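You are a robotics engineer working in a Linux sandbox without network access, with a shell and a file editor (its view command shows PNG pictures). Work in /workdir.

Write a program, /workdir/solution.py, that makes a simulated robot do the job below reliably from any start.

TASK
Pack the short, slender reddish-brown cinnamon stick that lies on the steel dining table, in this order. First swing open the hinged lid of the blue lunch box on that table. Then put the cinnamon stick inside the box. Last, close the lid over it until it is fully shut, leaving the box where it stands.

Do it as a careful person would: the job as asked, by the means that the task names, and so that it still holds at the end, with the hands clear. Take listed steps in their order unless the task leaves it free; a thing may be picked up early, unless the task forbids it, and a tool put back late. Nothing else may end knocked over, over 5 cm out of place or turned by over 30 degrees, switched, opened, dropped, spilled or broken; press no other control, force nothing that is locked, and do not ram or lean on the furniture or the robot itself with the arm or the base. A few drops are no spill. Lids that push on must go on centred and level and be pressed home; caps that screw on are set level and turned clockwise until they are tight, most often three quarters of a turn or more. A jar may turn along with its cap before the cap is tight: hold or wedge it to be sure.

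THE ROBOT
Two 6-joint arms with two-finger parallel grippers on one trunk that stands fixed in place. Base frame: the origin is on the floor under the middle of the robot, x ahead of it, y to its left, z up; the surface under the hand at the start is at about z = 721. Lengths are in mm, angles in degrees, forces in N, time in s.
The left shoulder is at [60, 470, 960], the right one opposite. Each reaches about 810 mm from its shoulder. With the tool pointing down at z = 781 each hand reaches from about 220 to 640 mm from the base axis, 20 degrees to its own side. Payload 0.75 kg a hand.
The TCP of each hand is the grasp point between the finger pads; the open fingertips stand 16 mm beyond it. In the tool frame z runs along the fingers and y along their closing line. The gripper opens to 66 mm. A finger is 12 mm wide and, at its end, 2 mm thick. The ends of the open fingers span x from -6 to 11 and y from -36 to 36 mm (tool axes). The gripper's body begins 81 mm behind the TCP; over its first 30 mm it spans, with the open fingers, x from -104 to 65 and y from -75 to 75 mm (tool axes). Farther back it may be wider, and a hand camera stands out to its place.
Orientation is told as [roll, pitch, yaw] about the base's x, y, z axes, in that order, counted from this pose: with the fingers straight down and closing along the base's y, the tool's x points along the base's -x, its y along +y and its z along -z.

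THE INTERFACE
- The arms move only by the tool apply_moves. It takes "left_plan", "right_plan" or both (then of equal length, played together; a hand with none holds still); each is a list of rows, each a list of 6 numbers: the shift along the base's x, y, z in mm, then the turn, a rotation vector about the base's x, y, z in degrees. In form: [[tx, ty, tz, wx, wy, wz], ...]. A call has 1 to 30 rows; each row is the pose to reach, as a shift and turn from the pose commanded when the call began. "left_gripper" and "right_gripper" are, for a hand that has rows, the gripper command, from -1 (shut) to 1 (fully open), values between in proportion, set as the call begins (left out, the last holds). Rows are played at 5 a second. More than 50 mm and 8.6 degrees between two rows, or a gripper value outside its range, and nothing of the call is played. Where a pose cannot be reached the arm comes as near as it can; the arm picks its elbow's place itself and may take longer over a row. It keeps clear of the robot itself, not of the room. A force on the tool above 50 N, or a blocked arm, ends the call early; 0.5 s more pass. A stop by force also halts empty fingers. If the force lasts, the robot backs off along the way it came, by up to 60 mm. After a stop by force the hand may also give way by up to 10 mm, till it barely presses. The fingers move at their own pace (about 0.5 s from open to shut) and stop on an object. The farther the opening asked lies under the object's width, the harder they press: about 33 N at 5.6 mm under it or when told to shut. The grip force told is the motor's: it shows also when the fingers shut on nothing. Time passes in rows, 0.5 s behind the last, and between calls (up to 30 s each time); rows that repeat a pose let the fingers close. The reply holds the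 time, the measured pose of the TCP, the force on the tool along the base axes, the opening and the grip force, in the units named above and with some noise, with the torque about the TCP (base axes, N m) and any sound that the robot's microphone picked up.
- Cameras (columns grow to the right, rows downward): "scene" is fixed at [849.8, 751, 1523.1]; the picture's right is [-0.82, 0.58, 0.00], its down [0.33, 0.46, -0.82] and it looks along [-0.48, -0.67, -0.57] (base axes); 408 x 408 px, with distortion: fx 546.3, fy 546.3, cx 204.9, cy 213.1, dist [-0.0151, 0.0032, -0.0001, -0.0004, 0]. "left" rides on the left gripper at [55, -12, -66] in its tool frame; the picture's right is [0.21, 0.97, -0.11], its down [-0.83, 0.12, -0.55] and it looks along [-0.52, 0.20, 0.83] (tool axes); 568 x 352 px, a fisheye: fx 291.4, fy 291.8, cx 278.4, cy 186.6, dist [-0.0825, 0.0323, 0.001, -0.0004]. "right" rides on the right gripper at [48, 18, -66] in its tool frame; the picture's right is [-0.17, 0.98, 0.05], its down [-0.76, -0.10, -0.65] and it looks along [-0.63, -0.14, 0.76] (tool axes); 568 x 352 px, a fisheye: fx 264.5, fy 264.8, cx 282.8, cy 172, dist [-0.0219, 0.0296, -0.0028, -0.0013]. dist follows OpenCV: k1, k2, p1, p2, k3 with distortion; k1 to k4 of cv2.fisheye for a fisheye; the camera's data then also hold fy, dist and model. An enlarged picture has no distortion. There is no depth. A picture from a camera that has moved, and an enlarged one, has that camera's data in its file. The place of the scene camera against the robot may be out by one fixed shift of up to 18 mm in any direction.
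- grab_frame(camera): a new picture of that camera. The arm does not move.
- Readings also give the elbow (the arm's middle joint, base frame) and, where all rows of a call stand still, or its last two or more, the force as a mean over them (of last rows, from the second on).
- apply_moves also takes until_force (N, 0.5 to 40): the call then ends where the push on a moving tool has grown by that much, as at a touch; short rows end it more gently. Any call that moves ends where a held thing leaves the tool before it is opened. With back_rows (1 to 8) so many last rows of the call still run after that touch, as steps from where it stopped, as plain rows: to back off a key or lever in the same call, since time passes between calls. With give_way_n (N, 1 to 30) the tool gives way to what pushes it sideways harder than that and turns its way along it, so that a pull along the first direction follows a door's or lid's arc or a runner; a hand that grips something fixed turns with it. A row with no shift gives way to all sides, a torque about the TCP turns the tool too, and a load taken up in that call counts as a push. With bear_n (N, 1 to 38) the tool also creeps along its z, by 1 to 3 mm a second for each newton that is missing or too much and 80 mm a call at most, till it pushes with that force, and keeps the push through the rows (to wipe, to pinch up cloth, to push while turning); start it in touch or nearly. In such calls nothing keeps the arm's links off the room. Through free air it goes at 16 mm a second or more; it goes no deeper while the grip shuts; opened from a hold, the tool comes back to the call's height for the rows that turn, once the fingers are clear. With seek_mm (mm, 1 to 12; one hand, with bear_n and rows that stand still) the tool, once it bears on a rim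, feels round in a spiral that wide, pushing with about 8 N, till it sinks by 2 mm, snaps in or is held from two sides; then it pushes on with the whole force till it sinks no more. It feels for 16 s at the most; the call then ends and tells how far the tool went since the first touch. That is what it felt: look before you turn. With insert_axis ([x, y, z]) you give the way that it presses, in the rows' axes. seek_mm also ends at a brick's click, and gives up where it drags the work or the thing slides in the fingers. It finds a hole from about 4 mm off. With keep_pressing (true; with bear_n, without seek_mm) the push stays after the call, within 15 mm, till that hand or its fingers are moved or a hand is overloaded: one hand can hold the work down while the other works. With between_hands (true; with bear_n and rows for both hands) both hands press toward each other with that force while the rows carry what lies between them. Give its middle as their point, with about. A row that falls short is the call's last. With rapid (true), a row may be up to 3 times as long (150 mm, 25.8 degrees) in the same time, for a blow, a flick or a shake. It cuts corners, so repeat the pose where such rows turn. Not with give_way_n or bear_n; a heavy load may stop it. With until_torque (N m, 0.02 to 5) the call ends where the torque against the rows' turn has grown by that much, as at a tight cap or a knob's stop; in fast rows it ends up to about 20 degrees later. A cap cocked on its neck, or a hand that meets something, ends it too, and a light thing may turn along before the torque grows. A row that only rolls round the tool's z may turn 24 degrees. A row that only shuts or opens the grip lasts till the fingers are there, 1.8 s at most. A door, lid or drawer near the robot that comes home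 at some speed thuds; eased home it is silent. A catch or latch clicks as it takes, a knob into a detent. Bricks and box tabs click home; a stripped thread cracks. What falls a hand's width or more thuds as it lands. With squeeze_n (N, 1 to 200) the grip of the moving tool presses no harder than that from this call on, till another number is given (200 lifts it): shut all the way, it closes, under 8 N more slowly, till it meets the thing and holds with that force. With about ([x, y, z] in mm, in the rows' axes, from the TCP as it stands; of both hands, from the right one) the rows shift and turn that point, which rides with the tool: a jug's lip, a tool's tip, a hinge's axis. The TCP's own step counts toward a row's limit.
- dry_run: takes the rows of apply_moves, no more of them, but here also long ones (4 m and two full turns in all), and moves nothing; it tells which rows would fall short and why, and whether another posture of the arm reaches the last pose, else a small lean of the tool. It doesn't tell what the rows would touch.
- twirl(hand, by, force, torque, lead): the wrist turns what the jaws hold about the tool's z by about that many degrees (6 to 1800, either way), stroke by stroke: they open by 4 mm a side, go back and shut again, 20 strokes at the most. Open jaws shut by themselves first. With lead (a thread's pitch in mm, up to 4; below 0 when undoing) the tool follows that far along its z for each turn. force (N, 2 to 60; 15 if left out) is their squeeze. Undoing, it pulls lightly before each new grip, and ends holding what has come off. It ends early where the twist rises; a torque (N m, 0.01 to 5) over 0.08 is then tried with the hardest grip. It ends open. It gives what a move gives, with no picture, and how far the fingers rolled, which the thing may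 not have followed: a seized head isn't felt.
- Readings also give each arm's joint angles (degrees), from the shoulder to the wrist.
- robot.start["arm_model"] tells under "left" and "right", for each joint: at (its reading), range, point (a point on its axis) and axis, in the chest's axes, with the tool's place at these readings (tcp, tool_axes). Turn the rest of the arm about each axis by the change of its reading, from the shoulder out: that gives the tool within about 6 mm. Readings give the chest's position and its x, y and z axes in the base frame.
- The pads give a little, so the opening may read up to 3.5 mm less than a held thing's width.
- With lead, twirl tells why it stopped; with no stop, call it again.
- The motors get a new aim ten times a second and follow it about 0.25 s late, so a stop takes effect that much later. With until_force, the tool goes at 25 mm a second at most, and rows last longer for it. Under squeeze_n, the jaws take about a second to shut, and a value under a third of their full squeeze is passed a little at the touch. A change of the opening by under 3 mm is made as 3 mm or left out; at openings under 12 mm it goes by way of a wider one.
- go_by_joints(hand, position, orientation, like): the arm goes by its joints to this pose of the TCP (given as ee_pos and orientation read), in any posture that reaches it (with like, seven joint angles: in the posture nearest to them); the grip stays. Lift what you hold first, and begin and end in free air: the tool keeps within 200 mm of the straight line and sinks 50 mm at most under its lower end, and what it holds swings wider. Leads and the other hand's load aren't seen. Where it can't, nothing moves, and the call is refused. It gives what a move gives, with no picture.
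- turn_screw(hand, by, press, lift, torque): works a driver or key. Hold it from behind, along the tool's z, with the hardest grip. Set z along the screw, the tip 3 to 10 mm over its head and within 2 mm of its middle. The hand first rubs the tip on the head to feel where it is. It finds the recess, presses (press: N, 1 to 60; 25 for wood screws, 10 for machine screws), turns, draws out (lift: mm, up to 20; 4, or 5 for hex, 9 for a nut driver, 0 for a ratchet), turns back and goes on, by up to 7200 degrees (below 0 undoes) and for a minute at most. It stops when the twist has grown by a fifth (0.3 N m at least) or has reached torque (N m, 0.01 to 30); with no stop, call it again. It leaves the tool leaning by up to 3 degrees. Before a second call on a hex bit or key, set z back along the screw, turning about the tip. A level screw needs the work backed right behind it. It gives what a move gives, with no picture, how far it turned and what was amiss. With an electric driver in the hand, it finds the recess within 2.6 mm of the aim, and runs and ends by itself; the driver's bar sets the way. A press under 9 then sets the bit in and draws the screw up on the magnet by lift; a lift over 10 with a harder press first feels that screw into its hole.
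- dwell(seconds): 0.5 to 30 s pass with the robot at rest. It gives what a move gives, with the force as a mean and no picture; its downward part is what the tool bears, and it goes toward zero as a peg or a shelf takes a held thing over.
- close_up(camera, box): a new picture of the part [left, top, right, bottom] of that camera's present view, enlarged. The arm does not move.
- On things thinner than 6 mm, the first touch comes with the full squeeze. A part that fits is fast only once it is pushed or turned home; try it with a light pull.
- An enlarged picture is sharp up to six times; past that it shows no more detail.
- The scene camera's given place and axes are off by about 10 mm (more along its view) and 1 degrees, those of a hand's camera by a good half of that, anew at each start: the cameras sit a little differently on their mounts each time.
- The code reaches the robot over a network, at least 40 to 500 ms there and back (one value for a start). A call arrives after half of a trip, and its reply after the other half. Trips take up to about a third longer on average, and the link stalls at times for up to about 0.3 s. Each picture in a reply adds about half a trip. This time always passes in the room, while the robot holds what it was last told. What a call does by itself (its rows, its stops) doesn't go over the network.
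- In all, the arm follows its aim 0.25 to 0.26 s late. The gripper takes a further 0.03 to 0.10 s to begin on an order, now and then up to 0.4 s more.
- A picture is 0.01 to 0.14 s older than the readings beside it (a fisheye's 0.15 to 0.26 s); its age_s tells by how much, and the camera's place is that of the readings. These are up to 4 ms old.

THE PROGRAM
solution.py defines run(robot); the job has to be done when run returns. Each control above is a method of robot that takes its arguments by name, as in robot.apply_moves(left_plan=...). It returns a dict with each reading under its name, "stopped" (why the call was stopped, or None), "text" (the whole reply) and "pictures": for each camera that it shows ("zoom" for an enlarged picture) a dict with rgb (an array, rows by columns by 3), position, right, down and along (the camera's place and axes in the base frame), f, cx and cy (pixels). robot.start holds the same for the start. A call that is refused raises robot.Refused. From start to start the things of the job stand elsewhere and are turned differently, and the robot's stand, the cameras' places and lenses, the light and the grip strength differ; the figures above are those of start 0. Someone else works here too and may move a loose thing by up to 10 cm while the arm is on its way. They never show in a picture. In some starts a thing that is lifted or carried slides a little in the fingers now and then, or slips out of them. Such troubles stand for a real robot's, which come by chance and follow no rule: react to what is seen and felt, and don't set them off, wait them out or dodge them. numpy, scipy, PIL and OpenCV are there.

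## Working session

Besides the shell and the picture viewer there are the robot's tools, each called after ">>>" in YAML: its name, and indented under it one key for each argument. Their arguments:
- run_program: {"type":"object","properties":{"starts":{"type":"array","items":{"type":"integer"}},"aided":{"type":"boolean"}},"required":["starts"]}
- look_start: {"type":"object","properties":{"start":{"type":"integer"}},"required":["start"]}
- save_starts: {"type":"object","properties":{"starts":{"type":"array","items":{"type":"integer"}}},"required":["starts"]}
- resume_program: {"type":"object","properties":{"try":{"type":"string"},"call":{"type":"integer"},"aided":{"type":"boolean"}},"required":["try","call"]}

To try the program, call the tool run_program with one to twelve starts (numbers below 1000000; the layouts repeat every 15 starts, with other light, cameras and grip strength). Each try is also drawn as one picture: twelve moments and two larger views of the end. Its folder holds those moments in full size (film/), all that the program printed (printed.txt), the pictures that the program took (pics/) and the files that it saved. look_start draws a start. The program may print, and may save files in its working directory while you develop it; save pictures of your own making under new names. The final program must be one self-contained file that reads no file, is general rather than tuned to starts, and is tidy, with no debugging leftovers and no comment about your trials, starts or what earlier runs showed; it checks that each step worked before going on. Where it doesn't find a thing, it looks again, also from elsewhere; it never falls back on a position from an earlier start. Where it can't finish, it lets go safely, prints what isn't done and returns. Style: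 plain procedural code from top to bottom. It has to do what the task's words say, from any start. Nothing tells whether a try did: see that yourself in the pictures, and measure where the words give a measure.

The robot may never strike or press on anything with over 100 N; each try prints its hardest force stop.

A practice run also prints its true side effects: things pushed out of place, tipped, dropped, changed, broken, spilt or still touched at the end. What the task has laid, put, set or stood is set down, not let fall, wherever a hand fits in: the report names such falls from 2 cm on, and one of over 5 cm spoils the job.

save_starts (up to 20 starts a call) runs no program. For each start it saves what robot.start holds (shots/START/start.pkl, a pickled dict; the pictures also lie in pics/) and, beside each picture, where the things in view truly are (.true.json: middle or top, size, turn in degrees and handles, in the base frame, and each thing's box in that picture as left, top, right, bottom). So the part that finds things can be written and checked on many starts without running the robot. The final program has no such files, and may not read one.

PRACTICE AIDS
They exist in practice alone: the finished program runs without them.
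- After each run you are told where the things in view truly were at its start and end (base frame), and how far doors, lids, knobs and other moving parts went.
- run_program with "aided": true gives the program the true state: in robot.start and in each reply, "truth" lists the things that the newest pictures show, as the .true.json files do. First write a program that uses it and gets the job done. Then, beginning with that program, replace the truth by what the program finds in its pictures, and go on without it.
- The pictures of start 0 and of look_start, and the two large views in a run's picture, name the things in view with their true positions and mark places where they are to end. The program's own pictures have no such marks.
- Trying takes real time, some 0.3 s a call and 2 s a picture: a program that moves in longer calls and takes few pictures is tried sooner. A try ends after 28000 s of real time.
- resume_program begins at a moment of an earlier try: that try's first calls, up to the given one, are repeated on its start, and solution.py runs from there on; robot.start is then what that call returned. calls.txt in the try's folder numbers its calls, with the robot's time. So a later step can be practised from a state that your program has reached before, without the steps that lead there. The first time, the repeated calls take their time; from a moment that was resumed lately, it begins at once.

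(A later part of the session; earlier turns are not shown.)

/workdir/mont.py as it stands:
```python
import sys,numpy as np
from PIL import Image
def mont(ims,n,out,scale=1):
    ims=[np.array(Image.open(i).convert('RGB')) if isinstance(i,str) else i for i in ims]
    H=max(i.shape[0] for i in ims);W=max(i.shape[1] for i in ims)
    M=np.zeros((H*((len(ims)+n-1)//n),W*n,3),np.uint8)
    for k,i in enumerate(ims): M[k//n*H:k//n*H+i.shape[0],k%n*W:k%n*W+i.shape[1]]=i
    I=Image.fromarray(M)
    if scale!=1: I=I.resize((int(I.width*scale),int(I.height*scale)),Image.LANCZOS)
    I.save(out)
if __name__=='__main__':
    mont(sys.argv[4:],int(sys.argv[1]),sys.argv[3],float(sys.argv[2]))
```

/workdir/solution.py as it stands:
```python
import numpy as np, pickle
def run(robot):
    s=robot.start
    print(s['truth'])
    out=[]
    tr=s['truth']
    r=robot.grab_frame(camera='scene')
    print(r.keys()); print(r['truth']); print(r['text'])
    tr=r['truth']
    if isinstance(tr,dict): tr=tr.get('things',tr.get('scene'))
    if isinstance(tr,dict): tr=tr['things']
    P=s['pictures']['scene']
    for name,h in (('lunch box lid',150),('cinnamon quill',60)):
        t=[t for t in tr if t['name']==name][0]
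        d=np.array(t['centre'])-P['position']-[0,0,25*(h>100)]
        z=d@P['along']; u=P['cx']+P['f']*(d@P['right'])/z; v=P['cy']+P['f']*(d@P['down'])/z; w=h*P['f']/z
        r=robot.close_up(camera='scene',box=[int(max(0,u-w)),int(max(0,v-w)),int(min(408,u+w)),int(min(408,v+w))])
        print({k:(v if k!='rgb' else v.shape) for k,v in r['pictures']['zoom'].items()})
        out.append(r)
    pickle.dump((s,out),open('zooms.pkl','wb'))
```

View /workdir/pics/a.png

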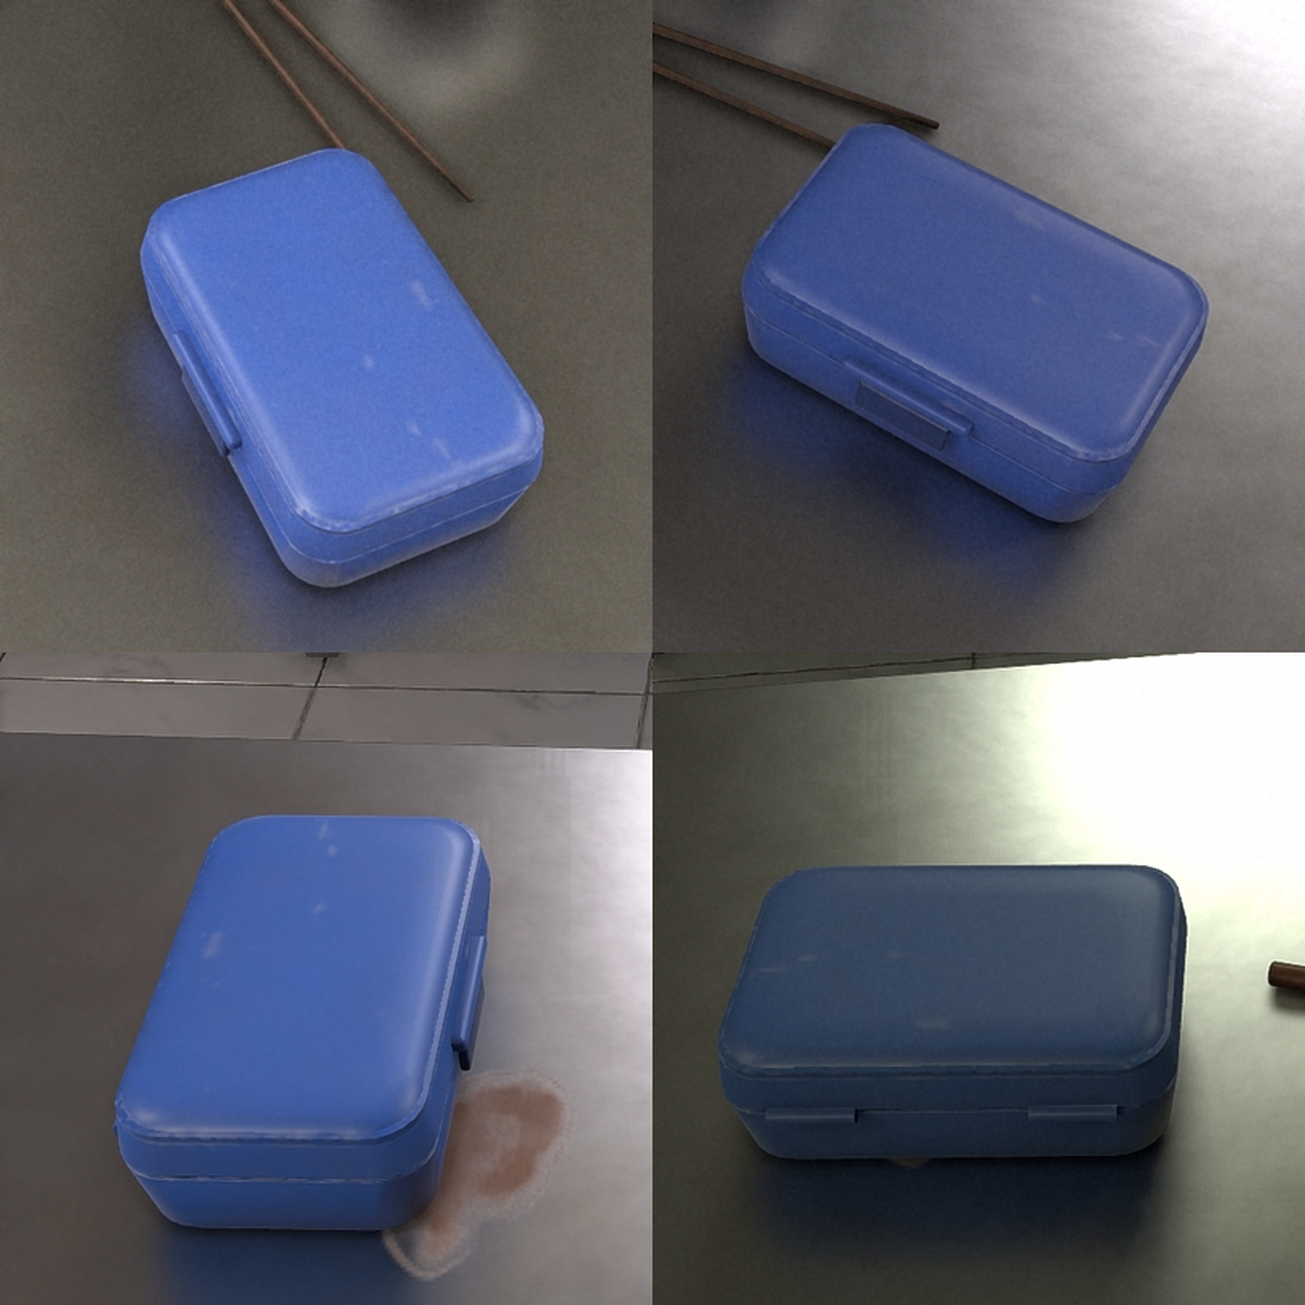

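```bash
cd /workdir; cat > lib0.py <<'E'
import numpy as np, pickle, cv2
from scipy.spatial.transform import Rotation as Rot
R0=np.diag([-1.,1.,-1.]); UP=np.array([0,0,1.])
def unit(v): v=np.asarray(v,float); return v/np.linalg.norm(v)
class S: pass
LOG=[]; 
def log(*a):
    with open('log.txt','a') as f: print(*a,file=f)
def init(robot):
    S.robot=robot; S.last=robot.start; LOG.append(('start',robot.start))
def pose(h):
    r=S.last
    return np.array(r[h+'_ee_pos'],float), Rot.from_euler('xyz',r[h+'_orientation'],degrees=True).as_matrix()@R0
def tool(z,x):
    z=unit(z); x=unit(x-(x@z)*z); return np.column_stack([x,np.cross(z,x),z])
def T(name,r=None):
    for t in (r or S.last).get('truth',[]):
        if t['name']==name and ('yaw' in t or 'pivot' in t): return t
def rep(h,tag):
    r=S.last; l=T('lunch box lid'); b=T('lunch box')
    log(tag,'t',r['time_s'],r[h+'_ee_pos'],r[h+'_orientation'],'F',r[h+'_force'],'op',r[h+'_opening'],'stop',r['stopped'],'lid',l and l['now'],'box',b and (b['centre'],b['yaw'],b.get('tilt')),r.get('sound',''))
def path(h,poses,tag='',**kw):
    p0,Ra=pose(h)
    rows=[[*map(float,p-p0),*map(float,Rot.from_matrix(R@Ra.T).as_rotvec(degrees=True))] for p,R in poses]
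    if 'grip' in kw: kw[h+'_gripper']=kw.pop('grip')
    S.last=S.robot.apply_moves(**{h+'_plan':rows},**kw); LOG.append((tag,S.last)); rep(h,tag)
    return S.last
def go(h,p,R=None,step=40,tag='',hold=0,**kw):
    while True:
        p0,Ra=pose(h); p=np.asarray(p,float)
        if R is None: R=Ra
        w=Rot.from_matrix(R@Ra.T).as_rotvec()
        n=int(max(1,np.ceil(np.linalg.norm(p-p0)/step),np.ceil(np.degrees(np.linalg.norm(w))/7.5)))
        ps=[(p0+(p-p0)*k/n,Rot.from_rotvec(w*k/n).as_matrix()@Ra) for k in list(range(1,n+1))+[n]*hold]
        r=path(h,ps[:30],tag,**kw)
        if n<=30 or r['stopped']: 
            p1,R1=pose(h); log('    err',np.round(p1-p,1),np.round(Rot.from_matrix(R1@R.T).as_rotvec(degrees=True),1))
            return r
def zoom(cam,c,h,tag='zoom'):
    P=S.robot.start['pictures']['scene']
    d=np.array(c)-P['position']
    z=d@P['along']; u=P['cx']+P['f']*(d@P['right'])/z; v=P['cy']+P['f']*(d@P['down'])/z; w=h*P['f']/z
    r=S.robot.close_up(camera='scene',box=[int(max(0,u-w)),int(max(0,v-w)),int(min(408,u+w)),int(min(408,v+w))]); LOG.append((tag,r)); return r
def grab(cam,tag='grab'):
    r=S.robot.grab_frame(camera=cam); LOG.append((tag,r)); return r
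def save(): pickle.dump(LOG,open('log.pkl','wb'))
E
cat > e1.py <<'E'
def run(robot):
    init(robot)
    try:
        l=T('lunch box lid'); b=T('lunch box')
        H=np.array(l['handles'][0]); n=unit((H-l['pivot'])*[1,1,0]); a=np.cross(UP,n)
        h='right'
        def Rp(d,th): th=np.radians(th); return tool(d*np.cos(th)-UP*np.sin(th),-d*np.sin(th)-UP*np.cos(th))
        go(h,H+n*20+UP*150,Rp(-n,90),tag='above')
        log(S.last['text']); log(S.last.keys(), S.last['pictures'].keys())
        grab(h)
        go(h,H+n*50+UP*60,Rp(-n,90),tag='b'); grab(h)
        go(h,H+n*60+UP*0,Rp(-n,90),tag='c'); grab(h)
        go(h,H+n*60+UP*10,Rp(-n,60),tag='d'); grab(h)
        go(h,H+n*40+UP*5,Rp(-n,40),tag='e'); grab(h)
        go(h,H+n*40+UP*5,Rp(-n,40),tag='f',grip=-1,hold=3); grab(h)
        zoom('scene',H+n*60+UP*30,100)
        d=unit(a*np.sign(a[0]))
        go(h,H+n*60+UP*60,Rp(-n,70),tag='g',grip=1)
        go(h,H+n*10-d*60+UP*70,Rp(d,80),tag='h'); grab(h)
        go(h,H+n*20-d*140+UP*70,Rp(d,80),tag='i'); grab(h)
        go(h,H+n*50-d*140+UP*0,Rp(d,70),tag='j'); grab(h)
        zoom('scene',pose(h)[0]+UP*40,90)
    finally: save()
E
cat lib0.py e1.py > solution.py
```

```text
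(no output)
```

>>> run_program:
  starts: [11]
  aided: true

```text
start 11: the program ran to its end; ended at 20 s after 21 calls; force stops 0; side effects: none; picture: runs/003_start11/film.png
truly, at the start (base frame, mm): lunch box lid middle [499.0, -25.0, 785.0], turned to -0.0 degrees (shut 0.0, open 105.0); cinnamon quill middle [331.0, 141.0, 725.0], turned 64.0 degrees; chopstick middle [478.0, 206.0, 722.0], turned -5.0 degrees; chopstick middle [474.0, 241.0, 722.0], turned 3.0 degrees; used rice bowl middle [433.0, 347.0, 746.0], turned -72.0 degrees; lunch box middle [499.0, -23.0, 740.0], turned 0.0 degrees; table drawer middle [408.0, 102.0, 622.0], slid to 0.0 (shut 0.0, open 255.0)
truly, at the end (base frame, mm): lunch box lid middle [499.0, -25.0, 785.0], turned to -0.0 degrees (shut 0.0, open 105.0); cinnamon quill middle [331.0, 141.0, 725.0], turned 64.0 degrees; lunch box middle [499.0, -23.0, 740.0], turned 0.0 degrees; table drawer middle [408.0, 102.0, 622.0], slid to 0.0 (shut 0.0, open 255.0); chopstick middle [478.0, 206.0, 722.0], turned -5.0 degrees; chopstick middle [474.0, 241.0, 722.0], turned 3.0 degrees; used rice bowl middle [433.0, 347.0, 746.0], turned -72.0 degrees
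truly, parts that move: lunch box lid turns from 0 (shut) to 105 (open) degrees: -0 at the start, -0 to -0 on the way, -0 at the end; table drawer slides from 0 (shut) to 255 (open) mm: 0 at the start, 0 to 0 on the way, 0 at the end
```

```bash
cd /workdir; cat runs/003_start11/log.txt; ls runs/003_start11/pics/*.png | xargs -n1 basename | tr '\n' ' '; head -5 runs/003_start11/calls.txt; python3 mont.py 3 1 pics/a.png $(ls runs/003_start11/pics/*.png | grep -v 000_)
```

```text
above t 3.2 [495.0, -114.7, 917.0] [1.5, -0.1, 89.8] F [-25.3, -19.6, -5.5] op 66.1 stop None lid -0.0 box ([499.0, -23.0, 740.0], 0.0, 0) 
    err [-4.  -1.7 -1. ] [ 0.1  1.5 -0.2]
time_s: 3.2
left_ee_pos: [329.0, 130.8, 1052.1]
left_orientation: [0.5, 0.6, 0.0]
left_force: [1.8, -2.5, 0.8]
left_wrist_torque: [0.12, 0.2, -0.03]
left_opening: 66.1
left_finger_force: 0.0
left_joint angles: [51.5, 15.2, 0.0, 71.3, 0.2, 94.3, 51.4]
left_elbow: [145.1, 362.8, 1234.0]
right_ee_pos: [495.0, -114.7, 917.0]
right_orientation: [1.5, -0.1, 89.8]
right_force: [-25.3, -19.6, -5.5]
right_wrist_torque: [0.21, -0.3, -0.07]
right_opening: 66.1
right_finger_force: 0.1
right_joint angles: [38.9, 49.0, 0.0, 40.0, 1.0, 92.1, -50.9]
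right_elbow: [266.9, -303.1, 1112.1]
right joints allow a turn about the tool's z of: [220.0, -120.0]
chest position: [0.0, 0.1, 960.0]
chest axes: [[1.0, 0.0, 0.0], [0.0, 1.0, 0.0], [0.0, 0.0, 1.0]]
dict_keys(['stopped', 'text', 'time_s', 'left_ee_pos', 'left_orientation', 'left_force', 'left_wrist_torque', 'left_opening', 'left_finger_force', 'left_joint angles', 'left_elbow', 'right_ee_pos', 'right_orientation', 'right_force', 'right_wrist_torque', 'right_opening', 'right_finger_force', 'right_joint angles', 'right_elbow', "right joints allow a turn about the tool's z of", 'chest position', 'chest axes', 'truth', 'pictures']) dict_keys([])
b t 4.7 [498.5, -141.9, 823.1] [0.9, 0.3, 89.9] F [12.8, 11.3, 1.4] op 66.1 stop None lid -0.0 box ([499.0, -23.0, 740.0], 0.0, 0) 
    err [-0.5  1.1 -4.9] [-0.3  0.9 -0.1]
c t 6.0 [501.6, -152.9, 779.7] [-1.2, -0.7, 90.3] F [3.8, 4.5, 4.4] op 66.1 stop None lid -0.0 box ([499.0, -23.0, 740.0], 0.0, 0) 
    err [ 2.6  0.1 11.7] [ 0.7 -1.2  0.3]
d t 7.6 [491.9, -157.0, 754.1] [2.5, -28.4, 89.2] F [17.6, 8.2, -8.7] op 66.1 stop None lid -0.0 box ([499.0, -23.0, 740.0], 0.0, 0) 
    err [ -7.1  -4.  -23.9] [-1.6  2.2  0.4]
e t 9.1 [505.8, -129.7, 789.1] [-3.1, -50.6, 91.3] F [6.0, 4.1, 1.3] op 66.1 stop None lid -0.0 box ([499.0, -23.0, 740.0], 0.0, 0) 
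    err [ 6.8  3.3 16.1] [ 0.6 -2.  -1.1]
f t 10.8 [498.7, -133.9, 777.3] [0.2, -50.7, 89.8] F [-4.9, -1.8, 4.6] op 0.0 stop None lid -0.0 box ([499.0, -23.0, 740.0], 0.0, 0) 
    err [-0.3 -0.9  4.3] [ 0.7  0.1 -0. ]
g t 12.9 [493.4, -158.2, 804.1] [2.4, -19.1, 89.1] F [-4.1, -2.9, -8.3] op 66.1 stop None lid -0.0 box ([499.0, -23.0, 740.0], 0.0, 0) 
    err [ -5.6  -5.2 -23.9] [-0.9  2.3 -0.1]
h t 16.2 [444.6, -100.4, 858.7] [-3.2, -10.7, 1.3] F [-13.6, -16.5, -1.1] op 66.1 stop None lid -0.0 box ([499.0, -23.0, 740.0], 0.0, 0) 
    err [ 5.6  2.6 20.7] [-3.1 -0.7  0.7]
i t 17.7 [360.3, -113.8, 826.8] [-1.7, -9.0, 0.2] F [11.6, 15.3, -4.1] op 66.1 stop None lid -0.0 box ([499.0, -23.0, 740.0], 0.0, 0) 
    err [  1.3  -0.8 -11.2] [-1.7  1.  -0.1]
j t 19.0 [359.4, -140.5, 781.1] [1.4, -20.8, -0.9] F [4.7, 5.6, 0.8] op 66.1 stop None lid -0.0 box ([499.0, -23.0, 740.0], 0.0, 0) 
    err [ 0.4  2.5 13.1] [ 1.3 -0.8 -0.4]
000_left.png 000_right.png 000_scene.png 002_right.png 004_right.png 007_right.png 009_right.png 011_right.png 013_right.png 014_zoom.png 019_right.png 021_right.png 023_right.png 024_zoom.png 1 3.2 s apply_moves
2 3.3 s grab_frame
3 4.7 s apply_moves
4 4.8 s grab_frame
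5 6.0 s apply_moves
```

View /workdir/pics/a.png

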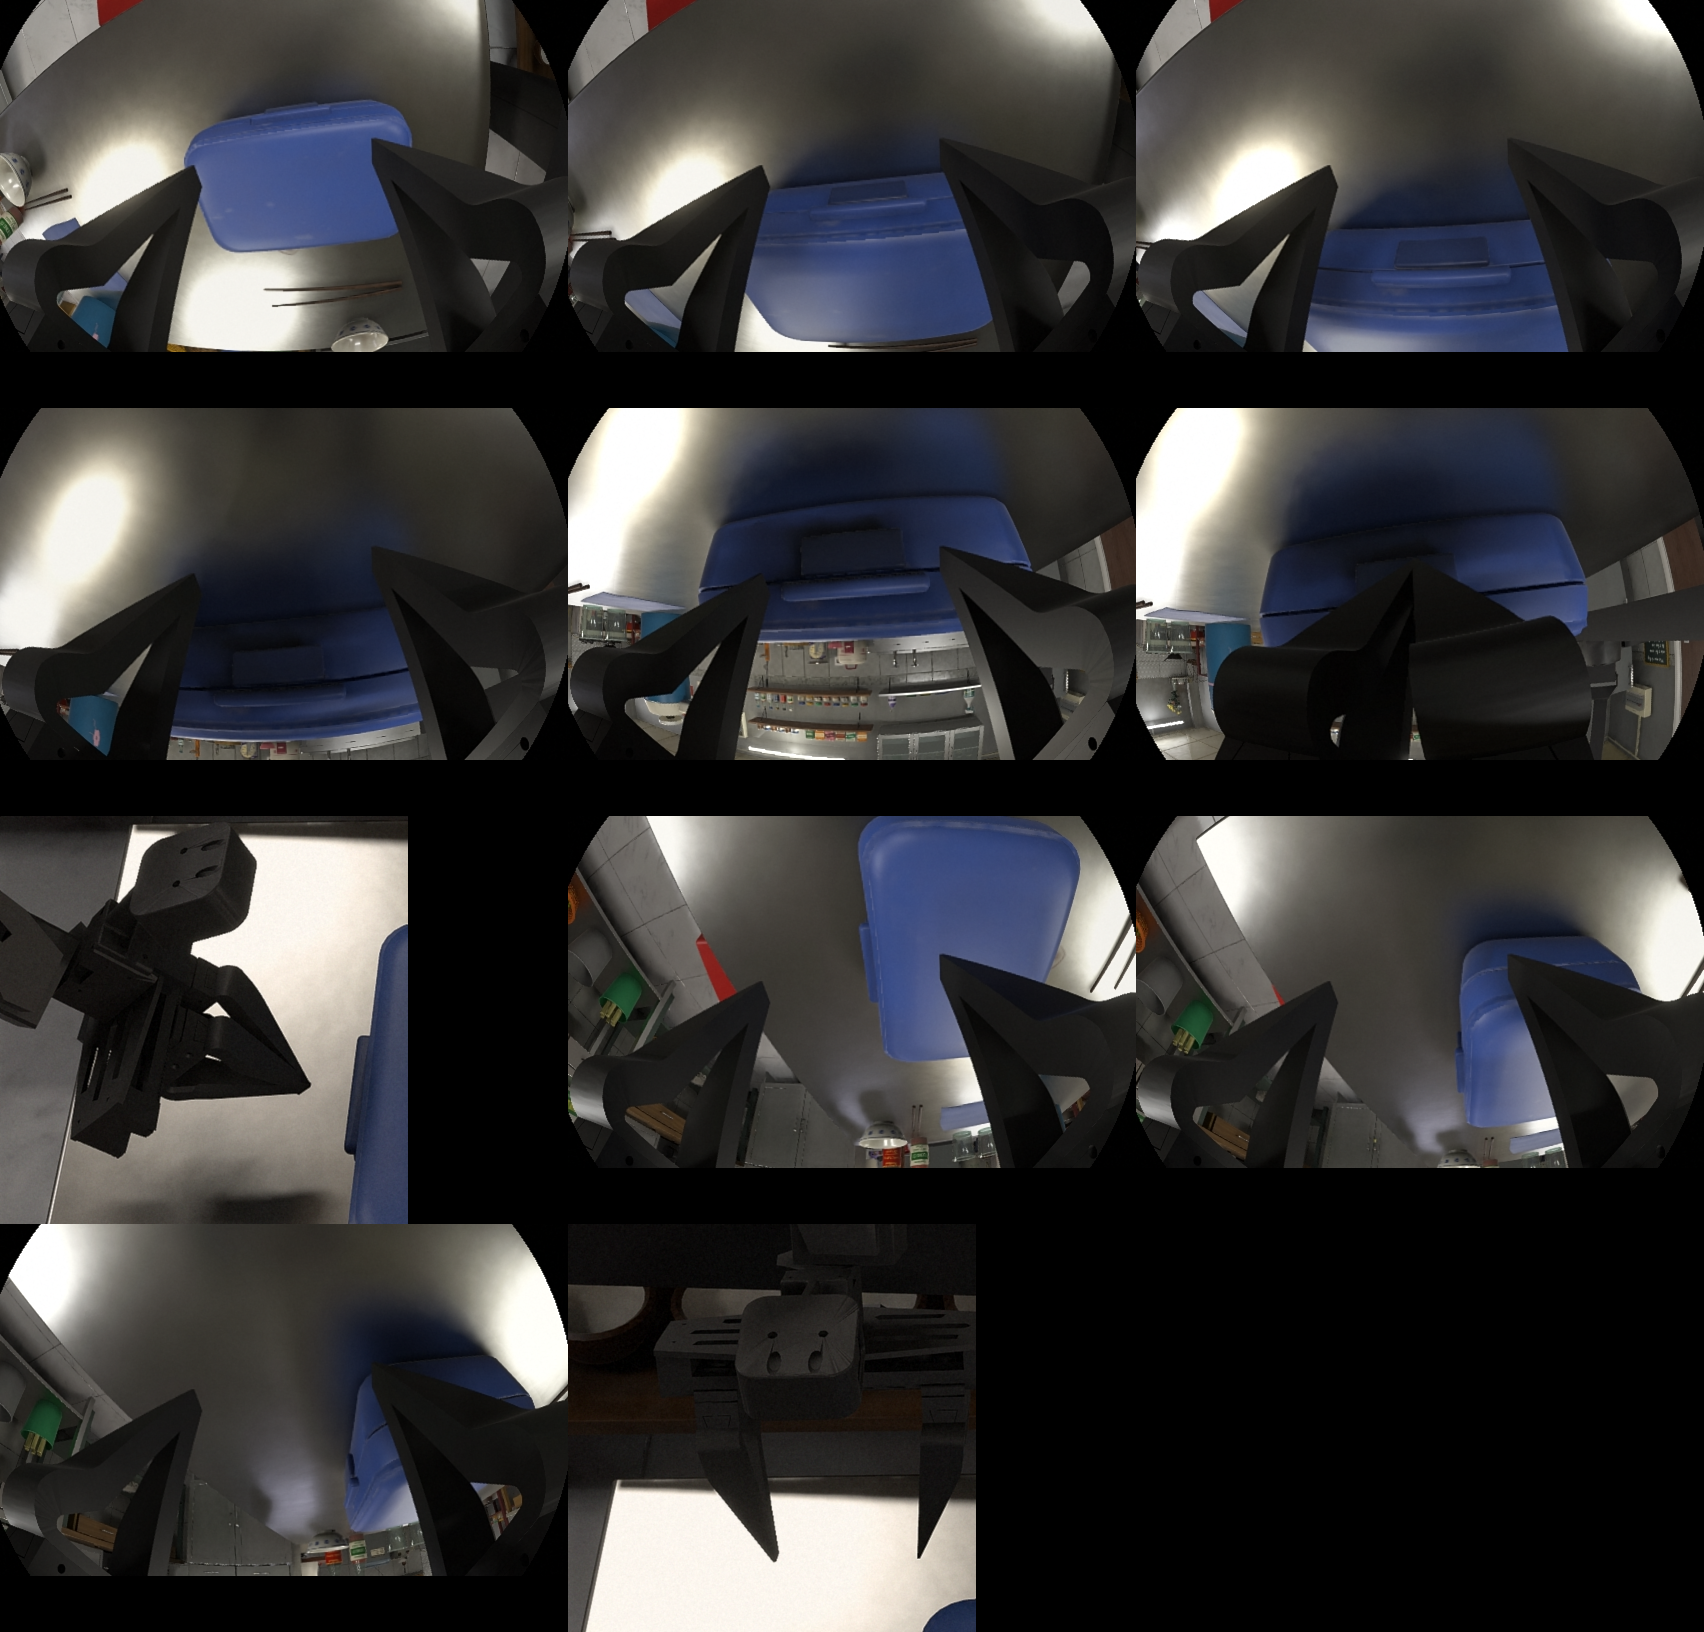

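```bash
cd /workdir; cat > kin.py <<'E'
import numpy as np
from scipy.spatial.transform import Rotation as Rot
SIDE={'left':1,'right':-1}
def rot(axis,deg): return Rot.from_rotvec(np.radians(deg)*np.asarray(axis,float)).as_matrix()
X,Y,Z=np.eye(3)
def fk(h,q,P=(305.85,300,199.7,0,0,0)):
    s=SIDE[h]
    A=rot(Z,-s*q[0]); B=A@rot(Y,q[1]+P[3]); e=np.array([60,470*s,960])+B@rot(Y,11.227)@Z*P[0]
    C=B@rot(Y,q[2]+P[4]); w=e+C@Z*P[1]
    D=C@rot(Z,-s*q[3])@rot(Y,q[4]+P[5])@rot(Z,-s*q[5])
    return w+D@Z*P[2],D,e
E
cat > t2.py <<'E'
from kin import *
import pickle
from scipy.optimize import least_squares
L=[r for t,r in pickle.load(open('runs/003_start11/log.pkl','rb')) if 'left_ee_pos' in r]+[pickle.load(open(f'shots/{s}/start.pkl','rb')) for s in range(20)]
def res(P):
    o=[]
    for r in L:
        for h in SIDE:
            q=np.delete(r[h+'_joint angles'],2); p,D,e=fk(h,q,P)
            R=Rot.from_euler('xyz',r[h+'_orientation'],degrees=True).as_matrix()@np.diag([-1,1,-1])
            o.append([*(p-r[h+'_ee_pos']),*Rot.from_matrix(D@R.T).as_rotvec(degrees=True),*(e-r[h+'_elbow'])])
    return np.array(o)
s=least_squares(lambda P:res(P).ravel(),[305.85,300,199.7,0,0,0]); print(s.x); print(res(s.x).std(0).round(2),res(s.x).mean(0).round(2))
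E
python3 t2.py
```

```text
[ 3.05919561e+02  2.99773770e+02  1.99855641e+02  2.21435797e-02
 -1.90740859e-02 -4.87272174e-02]
[0.21 0.2  0.29 0.06 0.05 0.07 0.34 0.4  0.29] [-0.03  0.01 -0.   -0.    0.01 -0.02  0.06  0.1  -0.02]
```

```bash
cd /workdir; cat > kin.py <<'E'
import numpy as np
from scipy.spatial.transform import Rotation as Rot
SIDE={'left':1,'right':-1}
def rot(axis,deg): return Rot.from_rotvec(np.radians(deg)*np.asarray(axis,float)).as_matrix()
X,Y,Z=np.eye(3)
L1,L2,L3,BEND=305.9,299.8,199.85,11.24
def fk(h,q):
    s=SIDE[h]
    B=rot(Z,-s*q[0])@rot(Y,q[1]); e=np.array([60,470*s,960])+B@rot(Y,BEND)@Z*L1
    C=B@rot(Y,q[2]); w=e+C@Z*L2
    D=C@rot(Z,-s*q[3])@rot(Y,q[4])@rot(Z,-s*q[5])
    return w+D@Z*L3,D
def ik(h,p,R,near=None):
    s=SIDE[h]; w=p-R[:,2]*L3-[60,470*s,960]; d=np.linalg.norm(w)
    if d>=L1+L2: return None
    az=np.degrees(np.arctan2(w[1],w[0]))
    q1=np.degrees(np.arccos(w[2]/d)-np.arccos((L1*L1+d*d-L2*L2)/(2*L1*d)))-BEND
    q2=180-np.degrees(np.arccos((L1*L1+L2*L2-d*d)/(2*L1*L2)))+BEND
    a,b,c=Rot.from_matrix((rot(Z,az)@rot(Y,q1+q2)).T@R).as_euler('ZYZ',degrees=True)
    sols=[(np.array([-s*az,q1,q2,-s*(a+k),b*(1-k/90),-s*(c+k)])+180)%360-180 for k in (0,180)]
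    return sols[0] if near is None else min(sols,key=lambda q:np.abs(q-near).max())
E
cat > e2.py <<'E'
def J(h): return np.delete(S.last[h+'_joint angles'],2)
def run(robot):
    init(robot)
    rng=np.random.default_rng(1)
    D=[]
    try:
      for h in ('right','left'):
        p,R=pose(h); R=R0; qc=ik(h,p,R,J(h))
        def mv(q,n,hold=0):
            nonlocal p,R,qc
            rows=[]
            for k in list(range(1,n+1))+[n]*hold:
                p1,R1=fk(h,qc+(q-qc)*k/n); rows.append([*map(float,p1-p),*map(float,Rot.from_matrix(R1@R.T).as_rotvec(degrees=True))])
            S.last=robot.apply_moves(**{h+'_plan':rows}); 
            log(h[0],n,hold,'dq',np.round(q-qc,1),'e',np.round(J(h)-q,1),S.last[h+'_force'],S.last['stopped'])
            p,R=p1,R1; qc=q.copy(); D.append((h,q.copy(),J(h),S.last[h+'_force'],S.last[h+'_wrist_torque'],S.last['time_s'],pose(h)))
        q0=ik(h,np.array([420,SIDE[h]*300.,950]),rot(Y,-30)@R0,qc)
        mv(q0,12)
        mv(q0,1,4)
        mv(q0+4,4)
        mv(q0+4,1,4)
        for k in range(1,9): mv(q0+4-k*0.6,2)
        mv(q0-5,20)
        mv(q0,20)
        mv(q0-5,3)
        mv(q0,3)
        for k in range(8):
            mv(ik(h,np.array([rng.uniform(300,520),SIDE[h]*rng.uniform(150,300),rng.uniform(900,1000)]),rot(Z,rng.uniform(-40,40))@rot(Y,-rng.uniform(0,50))@R0,qc),14)
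    finally: pickle.dump(D,open('D.pkl','wb'))
E
cat kin.py lib0.py e2.py > solution.py
```

```text
(no output)
```

>>> run_program:
  starts: [11,4]
  aided: true

```text
start 11: the program ran to its end; ended at 112 s after 48 calls; force stops 0; side effects: none; picture: runs/004_start11/film.png
truly, at the start (base frame, mm): lunch box lid middle [499.0, -25.0, 785.0], turned to -0.0 degrees (shut 0.0, open 105.0); cinnamon quill middle [331.0, 141.0, 725.0], turned 64.0 degrees; chopstick middle [478.0, 206.0, 722.0], turned -5.0 degrees; chopstick middle [474.0, 241.0, 722.0], turned 3.0 degrees; used rice bowl middle [433.0, 347.0, 746.0], turned -72.0 degrees; lunch box middle [499.0, -23.0, 740.0], turned 0.0 degrees; table drawer middle [408.0, 102.0, 622.0], slid to 0.0 (shut 0.0, open 255.0)
truly, at the end (base frame, mm): lunch box lid middle [499.0, -25.0, 785.0], turned to -0.0 degrees (shut 0.0, open 105.0); cinnamon quill middle [331.0, 141.0, 725.0], turned 64.0 degrees; lunch box middle [499.0, -23.0, 740.0], turned 0.0 degrees; used rice bowl middle [433.0, 347.0, 746.0], turned -72.0 degrees; chopstick middle [474.0, 241.0, 722.0], turned 3.0 degrees; chopstick middle [478.0, 206.0, 722.0], turned -5.0 degrees; table drawer middle [408.0, 102.0, 622.0], slid to 0.0 (shut 0.0, open 255.0)
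truly, parts that move: lunch box lid turns from 0 (shut) to 105 (open) degrees: -0 at the start, -0 to -0 on the way, -0 at the end; table drawer slides from 0 (shut) to 255 (open) mm: 0 at the start, 0 to 0 on the way, 0 at the end

start 4: the program ran to its end; ended at 106 s after 48 calls; force stops 0; side effects: none; picture: runs/004_start4/film.png
truly, at the start (base frame, mm): lunch box lid middle [552.0, -23.0, 784.0], turned to -0.0 degrees (shut 0.0, open 105.0); cinnamon quill middle [343.0, 143.0, 723.0], turned 128.0 degrees; lunch box middle [555.0, -23.0, 739.0], turned -93.0 degrees; chopstick middle [400.0, 277.0, 720.0], turned -4.0 degrees; chopstick middle [401.0, 291.0, 720.0], turned -4.0 degrees; table drawer middle [368.0, 102.0, 620.0], slid to 0.0 (shut 0.0, open 255.0)
truly, at the end (base frame, mm): lunch box lid middle [552.0, -23.0, 784.0], turned to -0.0 degrees (shut 0.0, open 105.0); cinnamon quill middle [343.0, 143.0, 723.0], turned 128.0 degrees; lunch box middle [555.0, -23.0, 739.0], turned -93.0 degrees; chopstick middle [400.0, 277.0, 720.0], turned -4.0 degrees; chopstick middle [401.0, 291.0, 720.0], turned -4.0 degrees; used rice bowl middle [408.0, 376.0, 744.0], turned -94.0 degrees; table drawer middle [368.0, 102.0, 620.0], slid to 0.0 (shut 0.0, open 255.0)
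truly, parts that move: lunch box lid turns from 0 (shut) to 105 (open) degrees: -0 at the start, -0 to -0 on the way, -0 at the end; table drawer slides from 0 (shut) to 255 (open) mm: 0 at the start, 0 to 0 on the way, 0 at the end
```

```bash
cd /workdir; cat runs/004_start11/log.txt | head -40;  cat runs/004_start4/log.txt | sed -n '13,24p;37,42p'
```

```text
r 12 0 dq [-17.1 -10.2  44.4 -25.6 -57.2  -0.5] e [ 0.1  0.9 -0.6  1.   1.5 -1.1] [12.0, 9.2, 0.3] None
r 1 4 dq [0. 0. 0. 0. 0. 0.] e [ 0.   0.9 -0.4  1.   0.9 -1.1] [12.4, 8.8, -0.2] None
r 4 0 dq [4. 4. 4. 4. 4. 4.] e [-0.4 -1.3 -0.3  0.3  0.8 -1.3] [2.5, 0.5, 5.3] None
r 1 4 dq [0. 0. 0. 0. 0. 0.] e [-0.3 -1.2 -0.2  0.3  0.8 -1.2] [2.7, 0.3, 5.6] None
r 2 0 dq [-0.6 -0.6 -0.6 -0.6 -0.6 -0.6] e [-0.1 -0.6  0.4  0.8  1.1 -1.2] [-2.1, -1.1, -1.0] None
r 2 0 dq [-0.6 -0.6 -0.6 -0.6 -0.6 -0.6] e [ 0.   0.   0.5  0.8  1.3 -0.9] [-4.3, -2.1, -4.1] None
r 2 0 dq [-0.6 -0.6 -0.6 -0.6 -0.6 -0.6] e [-0.1  0.7  0.5  1.1  1.4 -1.2] [-1.4, -0.2, -8.0] None
r 2 0 dq [-0.6 -0.6 -0.6 -0.6 -0.6 -0.6] e [-0.1  0.6  0.6  1.1  1.  -1.1] [-1.6, 0.8, -7.0] None
r 2 0 dq [-0.6 -0.6 -0.6 -0.6 -0.6 -0.6] e [-0.1  0.7  0.4  1.   1.1 -1.3] [0.5, 1.2, -6.1] None
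r 2 0 dq [-0.6 -0.6 -0.6 -0.6 -0.6 -0.6] e [-0.1  0.8  0.4  1.2  1.3 -1.2] [-1.2, 0.0, -7.0] None
r 2 0 dq [-0.6 -0.6 -0.6 -0.6 -0.6 -0.6] e [-0.1  0.9  0.3  1.5  1.4 -1.6] [-0.1, 1.2, -7.6] None
r 2 0 dq [-0.6 -0.6 -0.6 -0.6 -0.6 -0.6] e [ 0.   0.8  0.5  1.1  1.1 -1.2] [-0.9, 1.3, -8.4] None
r 20 0 dq [-4.2 -4.2 -4.2 -4.2 -4.2 -4.2] e [-0.3  1.1  0.3  1.8  0.9 -1.9] [-0.1, 1.5, -8.2] None
r 20 0 dq [5. 5. 5. 5. 5. 5.] e [-0.4 -0.8 -0.6  1.1  0.9 -1.7] [0.8, -1.2, 4.7] None
r 3 0 dq [-5. -5. -5. -5. -5. -5.] e [ 0.   1.1  0.3  1.6  1.3 -1.6] [0.0, 1.0, -6.0] None
r 3 0 dq [5. 5. 5. 5. 5. 5.] e [-0.5 -1.  -0.5  1.   0.7 -1.8] [2.4, 0.5, 4.5] None
r 14 0 dq [ -7.9   6.9  -5.   29.6   5.8 -62.9] e [ 0.  -0.8  0.6  0.1  0.8  0.1] [-12.6, -4.6, -2.8] None
r 14 0 dq [  5.5   4.2 -12.7  -4.7  22.6  40.1] e [-0.4 -0.6  0.4  0.4  0.7 -0.8] [-12.1, -7.5, -3.8] None
r 14 0 dq [  0.7   7.5  -7.7  -2.  -13.5 -17.4] e [-0.3 -0.6  0.7  0.3  1.2 -0.2] [-12.4, -8.4, -1.1] None
r 14 0 dq [ 15.4   2.4  -5.5 -10.6  14.2  65.4] e [-0.2 -0.5  0.7  0.1  0.2 -0.5] [-9.4, -10.2, -2.7] None
r 14 0 dq [ -14.1  -11.3   27.8   42.   -59.5 -107.3] e [-0.2  1.  -0.3 -1.1  1.4  1.1] [13.8, 7.1, -3.1] None
r 14 0 dq [ 16.4  12.3 -13.5  93.5 -68.2 -39. ] e [-0.2 -0.9  1.2 -0.   0.4 -0.4] [-9.0, -12.6, 0.1] None
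r 14 0 dq [ -3.5 -12.6   2.5  39.4  19.3 -74. ] e [ 0.1  1.  -0.3  0.1 -1.1 -0.2] [10.8, 12.2, 0.6] None
r 14 0 dq [ -9.4  32.  -54.   16.4 -46.7   4.7] e [ 1.4 -2.7  4.8 -2.6  3.2 -0.1] [-20.4, -15.3, -5.6] None
l 12 0 dq [-18.4 -17.4  48.3 -25.6 -53.9  -1.8] e [ 0.   0.8 -0.6  1.6  1.4 -1.6] [11.5, -9.3, -1.1] None
l 1 4 dq [0. 0. 0. 0. 0. 0.] e [-0.1  0.7 -0.5  1.5  1.3 -1.7] [12.2, -10.2, -0.9] None
l 4 0 dq [4. 4. 4. 4. 4. 4.] e [-0.4 -1.6 -0.2  0.7  0.7 -1.3] [0.4, 0.4, 3.4] None
l 1 4 dq [0. 0. 0. 0. 0. 0.] e [-0.4 -1.6 -0.1  0.8  0.8 -1.3] [0.7, 0.7, 4.3] None
l 2 0 dq [-0.6 -0.6 -0.6 -0.6 -0.6 -0.6] e [-0.1 -1.   0.4  1.1  1.2 -1.4] [-3.9, 1.6, -0.1] None
l 2 0 dq [-0.6 -0.6 -0.6 -0.6 -0.6 -0.6] e [ 0.1 -0.4  0.6  0.9  1.3 -1.3] [-3.7, 1.1, -3.8] None
l 2 0 dq [-0.6 -0.6 -0.6 -0.6 -0.6 -0.6] e [ 0.1  0.2  0.4  0.9  1.2 -1.2] [0.2, -2.6, -5.8] None
l 2 0 dq [-0.6 -0.6 -0.6 -0.6 -0.6 -0.6] e [ 0.1  0.8  0.1  1.5  1.6 -1.6] [0.8, -1.8, -7.2] None
l 2 0 dq [-0.6 -0.6 -0.6 -0.6 -0.6 -0.6] e [-0.1  0.6  0.3  1.7  1.2 -1.8] [1.0, -2.1, -7.5] None
l 2 0 dq [-0.6 -0.6 -0.6 -0.6 -0.6 -0.6] e [-0.2  0.8  0.2  1.5  1.2 -1.7] [2.7, -1.1, -7.1] None
l 2 0 dq [-0.6 -0.6 -0.6 -0.6 -0.6 -0.6] e [-0.3  0.7  0.2  1.6  1.1 -1.9] [3.7, -4.0, -6.3] None
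l 2 0 dq [-0.6 -0.6 -0.6 -0.6 -0.6 -0.6] e [ 0.1  0.9  0.1  1.5  1.6 -1.5] [1.5, -2.5, -7.5] None
l 20 0 dq [-4.2 -4.2 -4.2 -4.2 -4.2 -4.2] e [-0.1  1.2 -0.3  2.1  1.5 -2.1] [2.3, -3.6, -6.7] None
l 20 0 dq [5. 5. 5. 5. 5. 5.] e [-0.6 -1.2 -0.4  1.3  0.7 -1.7] [0.4, 1.5, 4.6] None
l 3 0 dq [-5. -5. -5. -5. -5. -5.] e [-0.2  1.   0.3  2.   0.8 -2.1] [1.8, -2.4, -6.3] None
l 3 0 dq [5. 5. 5. 5. 5. 5.] e [-0.4 -1.3 -0.5  1.   0.8 -1.6] [1.2, -0.1, 4.1] None
r 20 0 dq [-4.2 -4.2 -4.2 -4.2 -4.2 -4.2] e [ 0.3  1.2 -0.4  1.2  1.6 -1.3] [2.9, 2.7, -4.9] None
r 20 0 dq [5. 5. 5. 5. 5. 5.] e [-0.2 -0.9 -0.7  0.8  1.1 -1.1] [-0.4, -1.3, 4.5] None
r 3 0 dq [-5. -5. -5. -5. -5. -5.] e [ 0.1  1.   0.1  1.9  1.4 -1.5] [0.0, 0.9, -6.7] None
r 3 0 dq [5. 5. 5. 5. 5. 5.] e [-0.1 -0.9 -0.8  0.6  0.9 -1.4] [3.0, -0.1, 5.6] None
r 14 0 dq [ -7.9   6.9  -5.   29.6   5.8 -62.9] e [ 0.1 -0.8  0.1  0.1  1.4 -0. ] [-10.5, -3.4, -1.5] None
r 14 0 dq [  5.5   4.2 -12.7  -4.7  22.6  40.1] e [-0.2 -0.8  0.4  0.2  0.8 -0.5] [-11.5, -9.2, -3.5] None
r 14 0 dq [  0.7   7.5  -7.7  -2.  -13.5 -17.4] e [-0.3 -0.4 -0.1  0.5  1.6 -0.2] [-13.0, -8.1, -2.1] None
r 14 0 dq [ 15.4   2.4  -5.5 -10.6  14.2  65.4] e [-0.1 -0.6  0.4  0.2  0.7 -0.7] [-9.7, -12.8, -4.3] None
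r 14 0 dq [ -14.1  -11.3   27.8   42.   -59.5 -107.3] e [ 0.3  0.9 -0.8 -4.2  2.2  4.5] [12.1, 9.7, -2.4] None
r 14 0 dq [ 16.4  12.3 -13.5  93.5 -68.2 -39. ] e [-14.5 -11.5  12.4 -97.2  60.2  50.2] [-10.1, -6.4, 1.3] None
r 14 0 dq [ -3.5 -12.6   2.5  39.4  19.3 -74. ] e [ -17.9   13.8  -20.4 -109.3  104.    81.6] [-16.1, -8.3, -1.7] None
r 14 0 dq [ -9.4  32.  -54.   16.4 -46.7   4.7] e [ -11.1   -0.2    4.8 -130.8  159.2  121.4] [-23.5, -10.2, -4.8] None
l 20 0 dq [-4.2 -4.2 -4.2 -4.2 -4.2 -4.2] e [-0.1  1.1 -0.1  2.   1.3 -1.9] [2.6, -3.3, -6.1] None
l 20 0 dq [5. 5. 5. 5. 5. 5.] e [-0.6 -1.2 -0.4  1.3  0.7 -2.1] [0.5, 0.8, 5.3] None
l 3 0 dq [-5. -5. -5. -5. -5. -5.] e [-0.1  1.   0.4  1.9  1.2 -1.6] [1.3, -1.8, -6.7] None
l 3 0 dq [5. 5. 5. 5. 5. 5.] e [-0.1 -1.4 -0.6  1.2  0.9 -1.5] [0.6, 1.2, 3.8] None
l 14 0 dq [ -3.   -1.3   4.8   2.1 -20.6 -19.3] e [-0.2  0.1 -0.5  3.3  1.4 -3.8] [8.3, -6.9, 0.5] None
l 14 0 dq [ 7.3 -1.2 -2.6  7.5  4.1 -8.7] e [-0.5  0.8  0.5  1.9  0.5 -1.9] [3.1, -0.3, -10.0] None
```

```bash
cd /workdir; python3 - <<'E'
s=open('lib0.py').read()
a=s.index('def path('); b=s.index('def zoom(')
s=s[:a]+'''PLAY=np.array([.18,1.0,.42,.3,.25,.1])
S.b={'left':np.zeros(6),'right':np.zeros(6)}
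def J(h): return ik(h,*pose(h),np.delete(S.last[h+'_joint angles'],2))
def path(h,poses,tag='',**kw):
    q0=q=J(h); b=S.b[h]; p0,Ra=fk(h,q+b); rows=[]
    for p,R in poses:
        q1=ik(h,p,R,q); b=np.clip(b+10*(q1-q),-PLAY,PLAY); q=q1; p,R=fk(h,q+b)
        rows.append([*map(float,p-p0),*map(float,Rot.from_matrix(R@Ra.T).as_rotvec(degrees=True))])
    if 'grip' in kw: kw[h+'_gripper']=kw.pop('grip')
    S.last=S.robot.apply_moves(**{h+'_plan':rows},**kw); LOG.append((tag,S.last)); rep(h,tag)
    S.b[h]=np.where(np.abs(J(h)-q0)>0.15,np.sign(b)*PLAY,np.clip(q+b-J(h),-PLAY,PLAY))
    return S.last
def go(h,p,R=None,step=25,tag='',hold=0,fix=0,**kw):
    while True:
        p0,Ra=pose(h); p=np.asarray(p,float)
        if R is None: R=Ra
        w=Rot.from_matrix(R@Ra.T).as_rotvec()
        n=int(max(1,np.ceil(np.linalg.norm(p-p0)/step),np.ceil(np.degrees(np.linalg.norm(w))/5)))
        ps=[(p0+(p-p0)*k/n,Rot.from_rotvec(w*k/n).as_matrix()@Ra) for k in list(range(1,n+1))+[n]*hold]
        r=path(h,ps[:30],tag,**kw)
        if n<=30 or r['stopped']: 
            p1,R1=pose(h); log('    err',np.round(p1-p,1),np.round(Rot.from_matrix(R1@R.T).as_rotvec(degrees=True),1),J(h).round())
            if fix and not r['stopped'] and np.linalg.norm(p1-p)>1.5: fix-=1; continue
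            return r
def Rp(d,th): th=np.radians(th); return tool(d*np.cos(th)-UP*np.sin(th),-d*np.sin(th)-UP*np.cos(th))
'''+s[b:]
open('lib0.py','w').write(s)
E
cat > e3.py <<'E'
def run(robot):
    init(robot)
    try:
        l=T('lunch box lid'); b=T('lunch box')
        H=np.array(l['handles'][0]); n=unit((H-l['pivot'])*[1,1,0]); a=np.cross(UP,n); V=np.array(l['pivot'])
        h='right'; R=Rp(-n,45)
        go(h,H+n*60+UP*100,Rp(-n,70),tag='above')
        tip=lambda t,R: t-R[:,2]*16
        go(h,tip(H+n*25-UP*25,R),R,tag='e',fix=2); grab(h)
        go(h,tip(H+n*25-UP*25,R),R,tag='e',grip=-.5,hold=2); grab(h)
        for d in (10,3,-3,-9,-15):
            go(h,tip(H+n*d-UP*25,R),R,tag=f'in{d}',step=3); grab(h)
        zoom('scene',H,70)
        t0=H+n*d-UP*25
        for z in (5,10,15,20,25,30,40):
            go(h,tip(t0+UP*z,R),R,tag=f'up{z}',step=3); grab(h)
        zoom('scene',H,150)
    finally: save()
E
cat kin.py lib0.py e3.py > solution.py
```

```text
(no output)
```

>>> run_program:
  starts: [11]
  aided: true

```text
start 11: the program ran to its end; ended at 27 s after 32 calls; force stops 0; side effects: none; picture: runs/005_start11/film.png
truly, at the start (base frame, mm): lunch box lid middle [499.0, -25.0, 785.0], turned to -0.0 degrees (shut 0.0, open 105.0); cinnamon quill middle [331.0, 141.0, 725.0], turned 64.0 degrees; chopstick middle [478.0, 206.0, 722.0], turned -5.0 degrees; chopstick middle [474.0, 241.0, 722.0], turned 3.0 degrees; used rice bowl middle [433.0, 347.0, 746.0], turned -72.0 degrees; lunch box middle [499.0, -23.0, 740.0], turned 0.0 degrees; table drawer middle [408.0, 102.0, 622.0], slid to 0.0 (shut 0.0, open 255.0)
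truly, at the end (base frame, mm): lunch box lid middle [500.0, -2.0, 785.0], turned to -0.0 degrees (shut 0.0, open 105.0); cinnamon quill middle [331.0, 141.0, 725.0], turned 64.0 degrees; lunch box middle [500.0, 1.0, 740.0], turned 1.0 degrees; table drawer middle [408.0, 102.0, 622.0], slid to 0.0 (shut 0.0, open 255.0); chopstick middle [478.0, 206.0, 722.0], turned -5.0 degrees; chopstick middle [474.0, 241.0, 722.0], turned 3.0 degrees; used rice bowl middle [433.0, 347.0, 746.0], turned -72.0 degrees
truly, parts that move: lunch box lid turns from 0 (shut) to 105 (open) degrees: -0 at the start, -0 to -0 on the way, -0 at the end; table drawer slides from 0 (shut) to 255 (open) mm: 0 at the start, 0 to 0 on the way, 0 at the end
```

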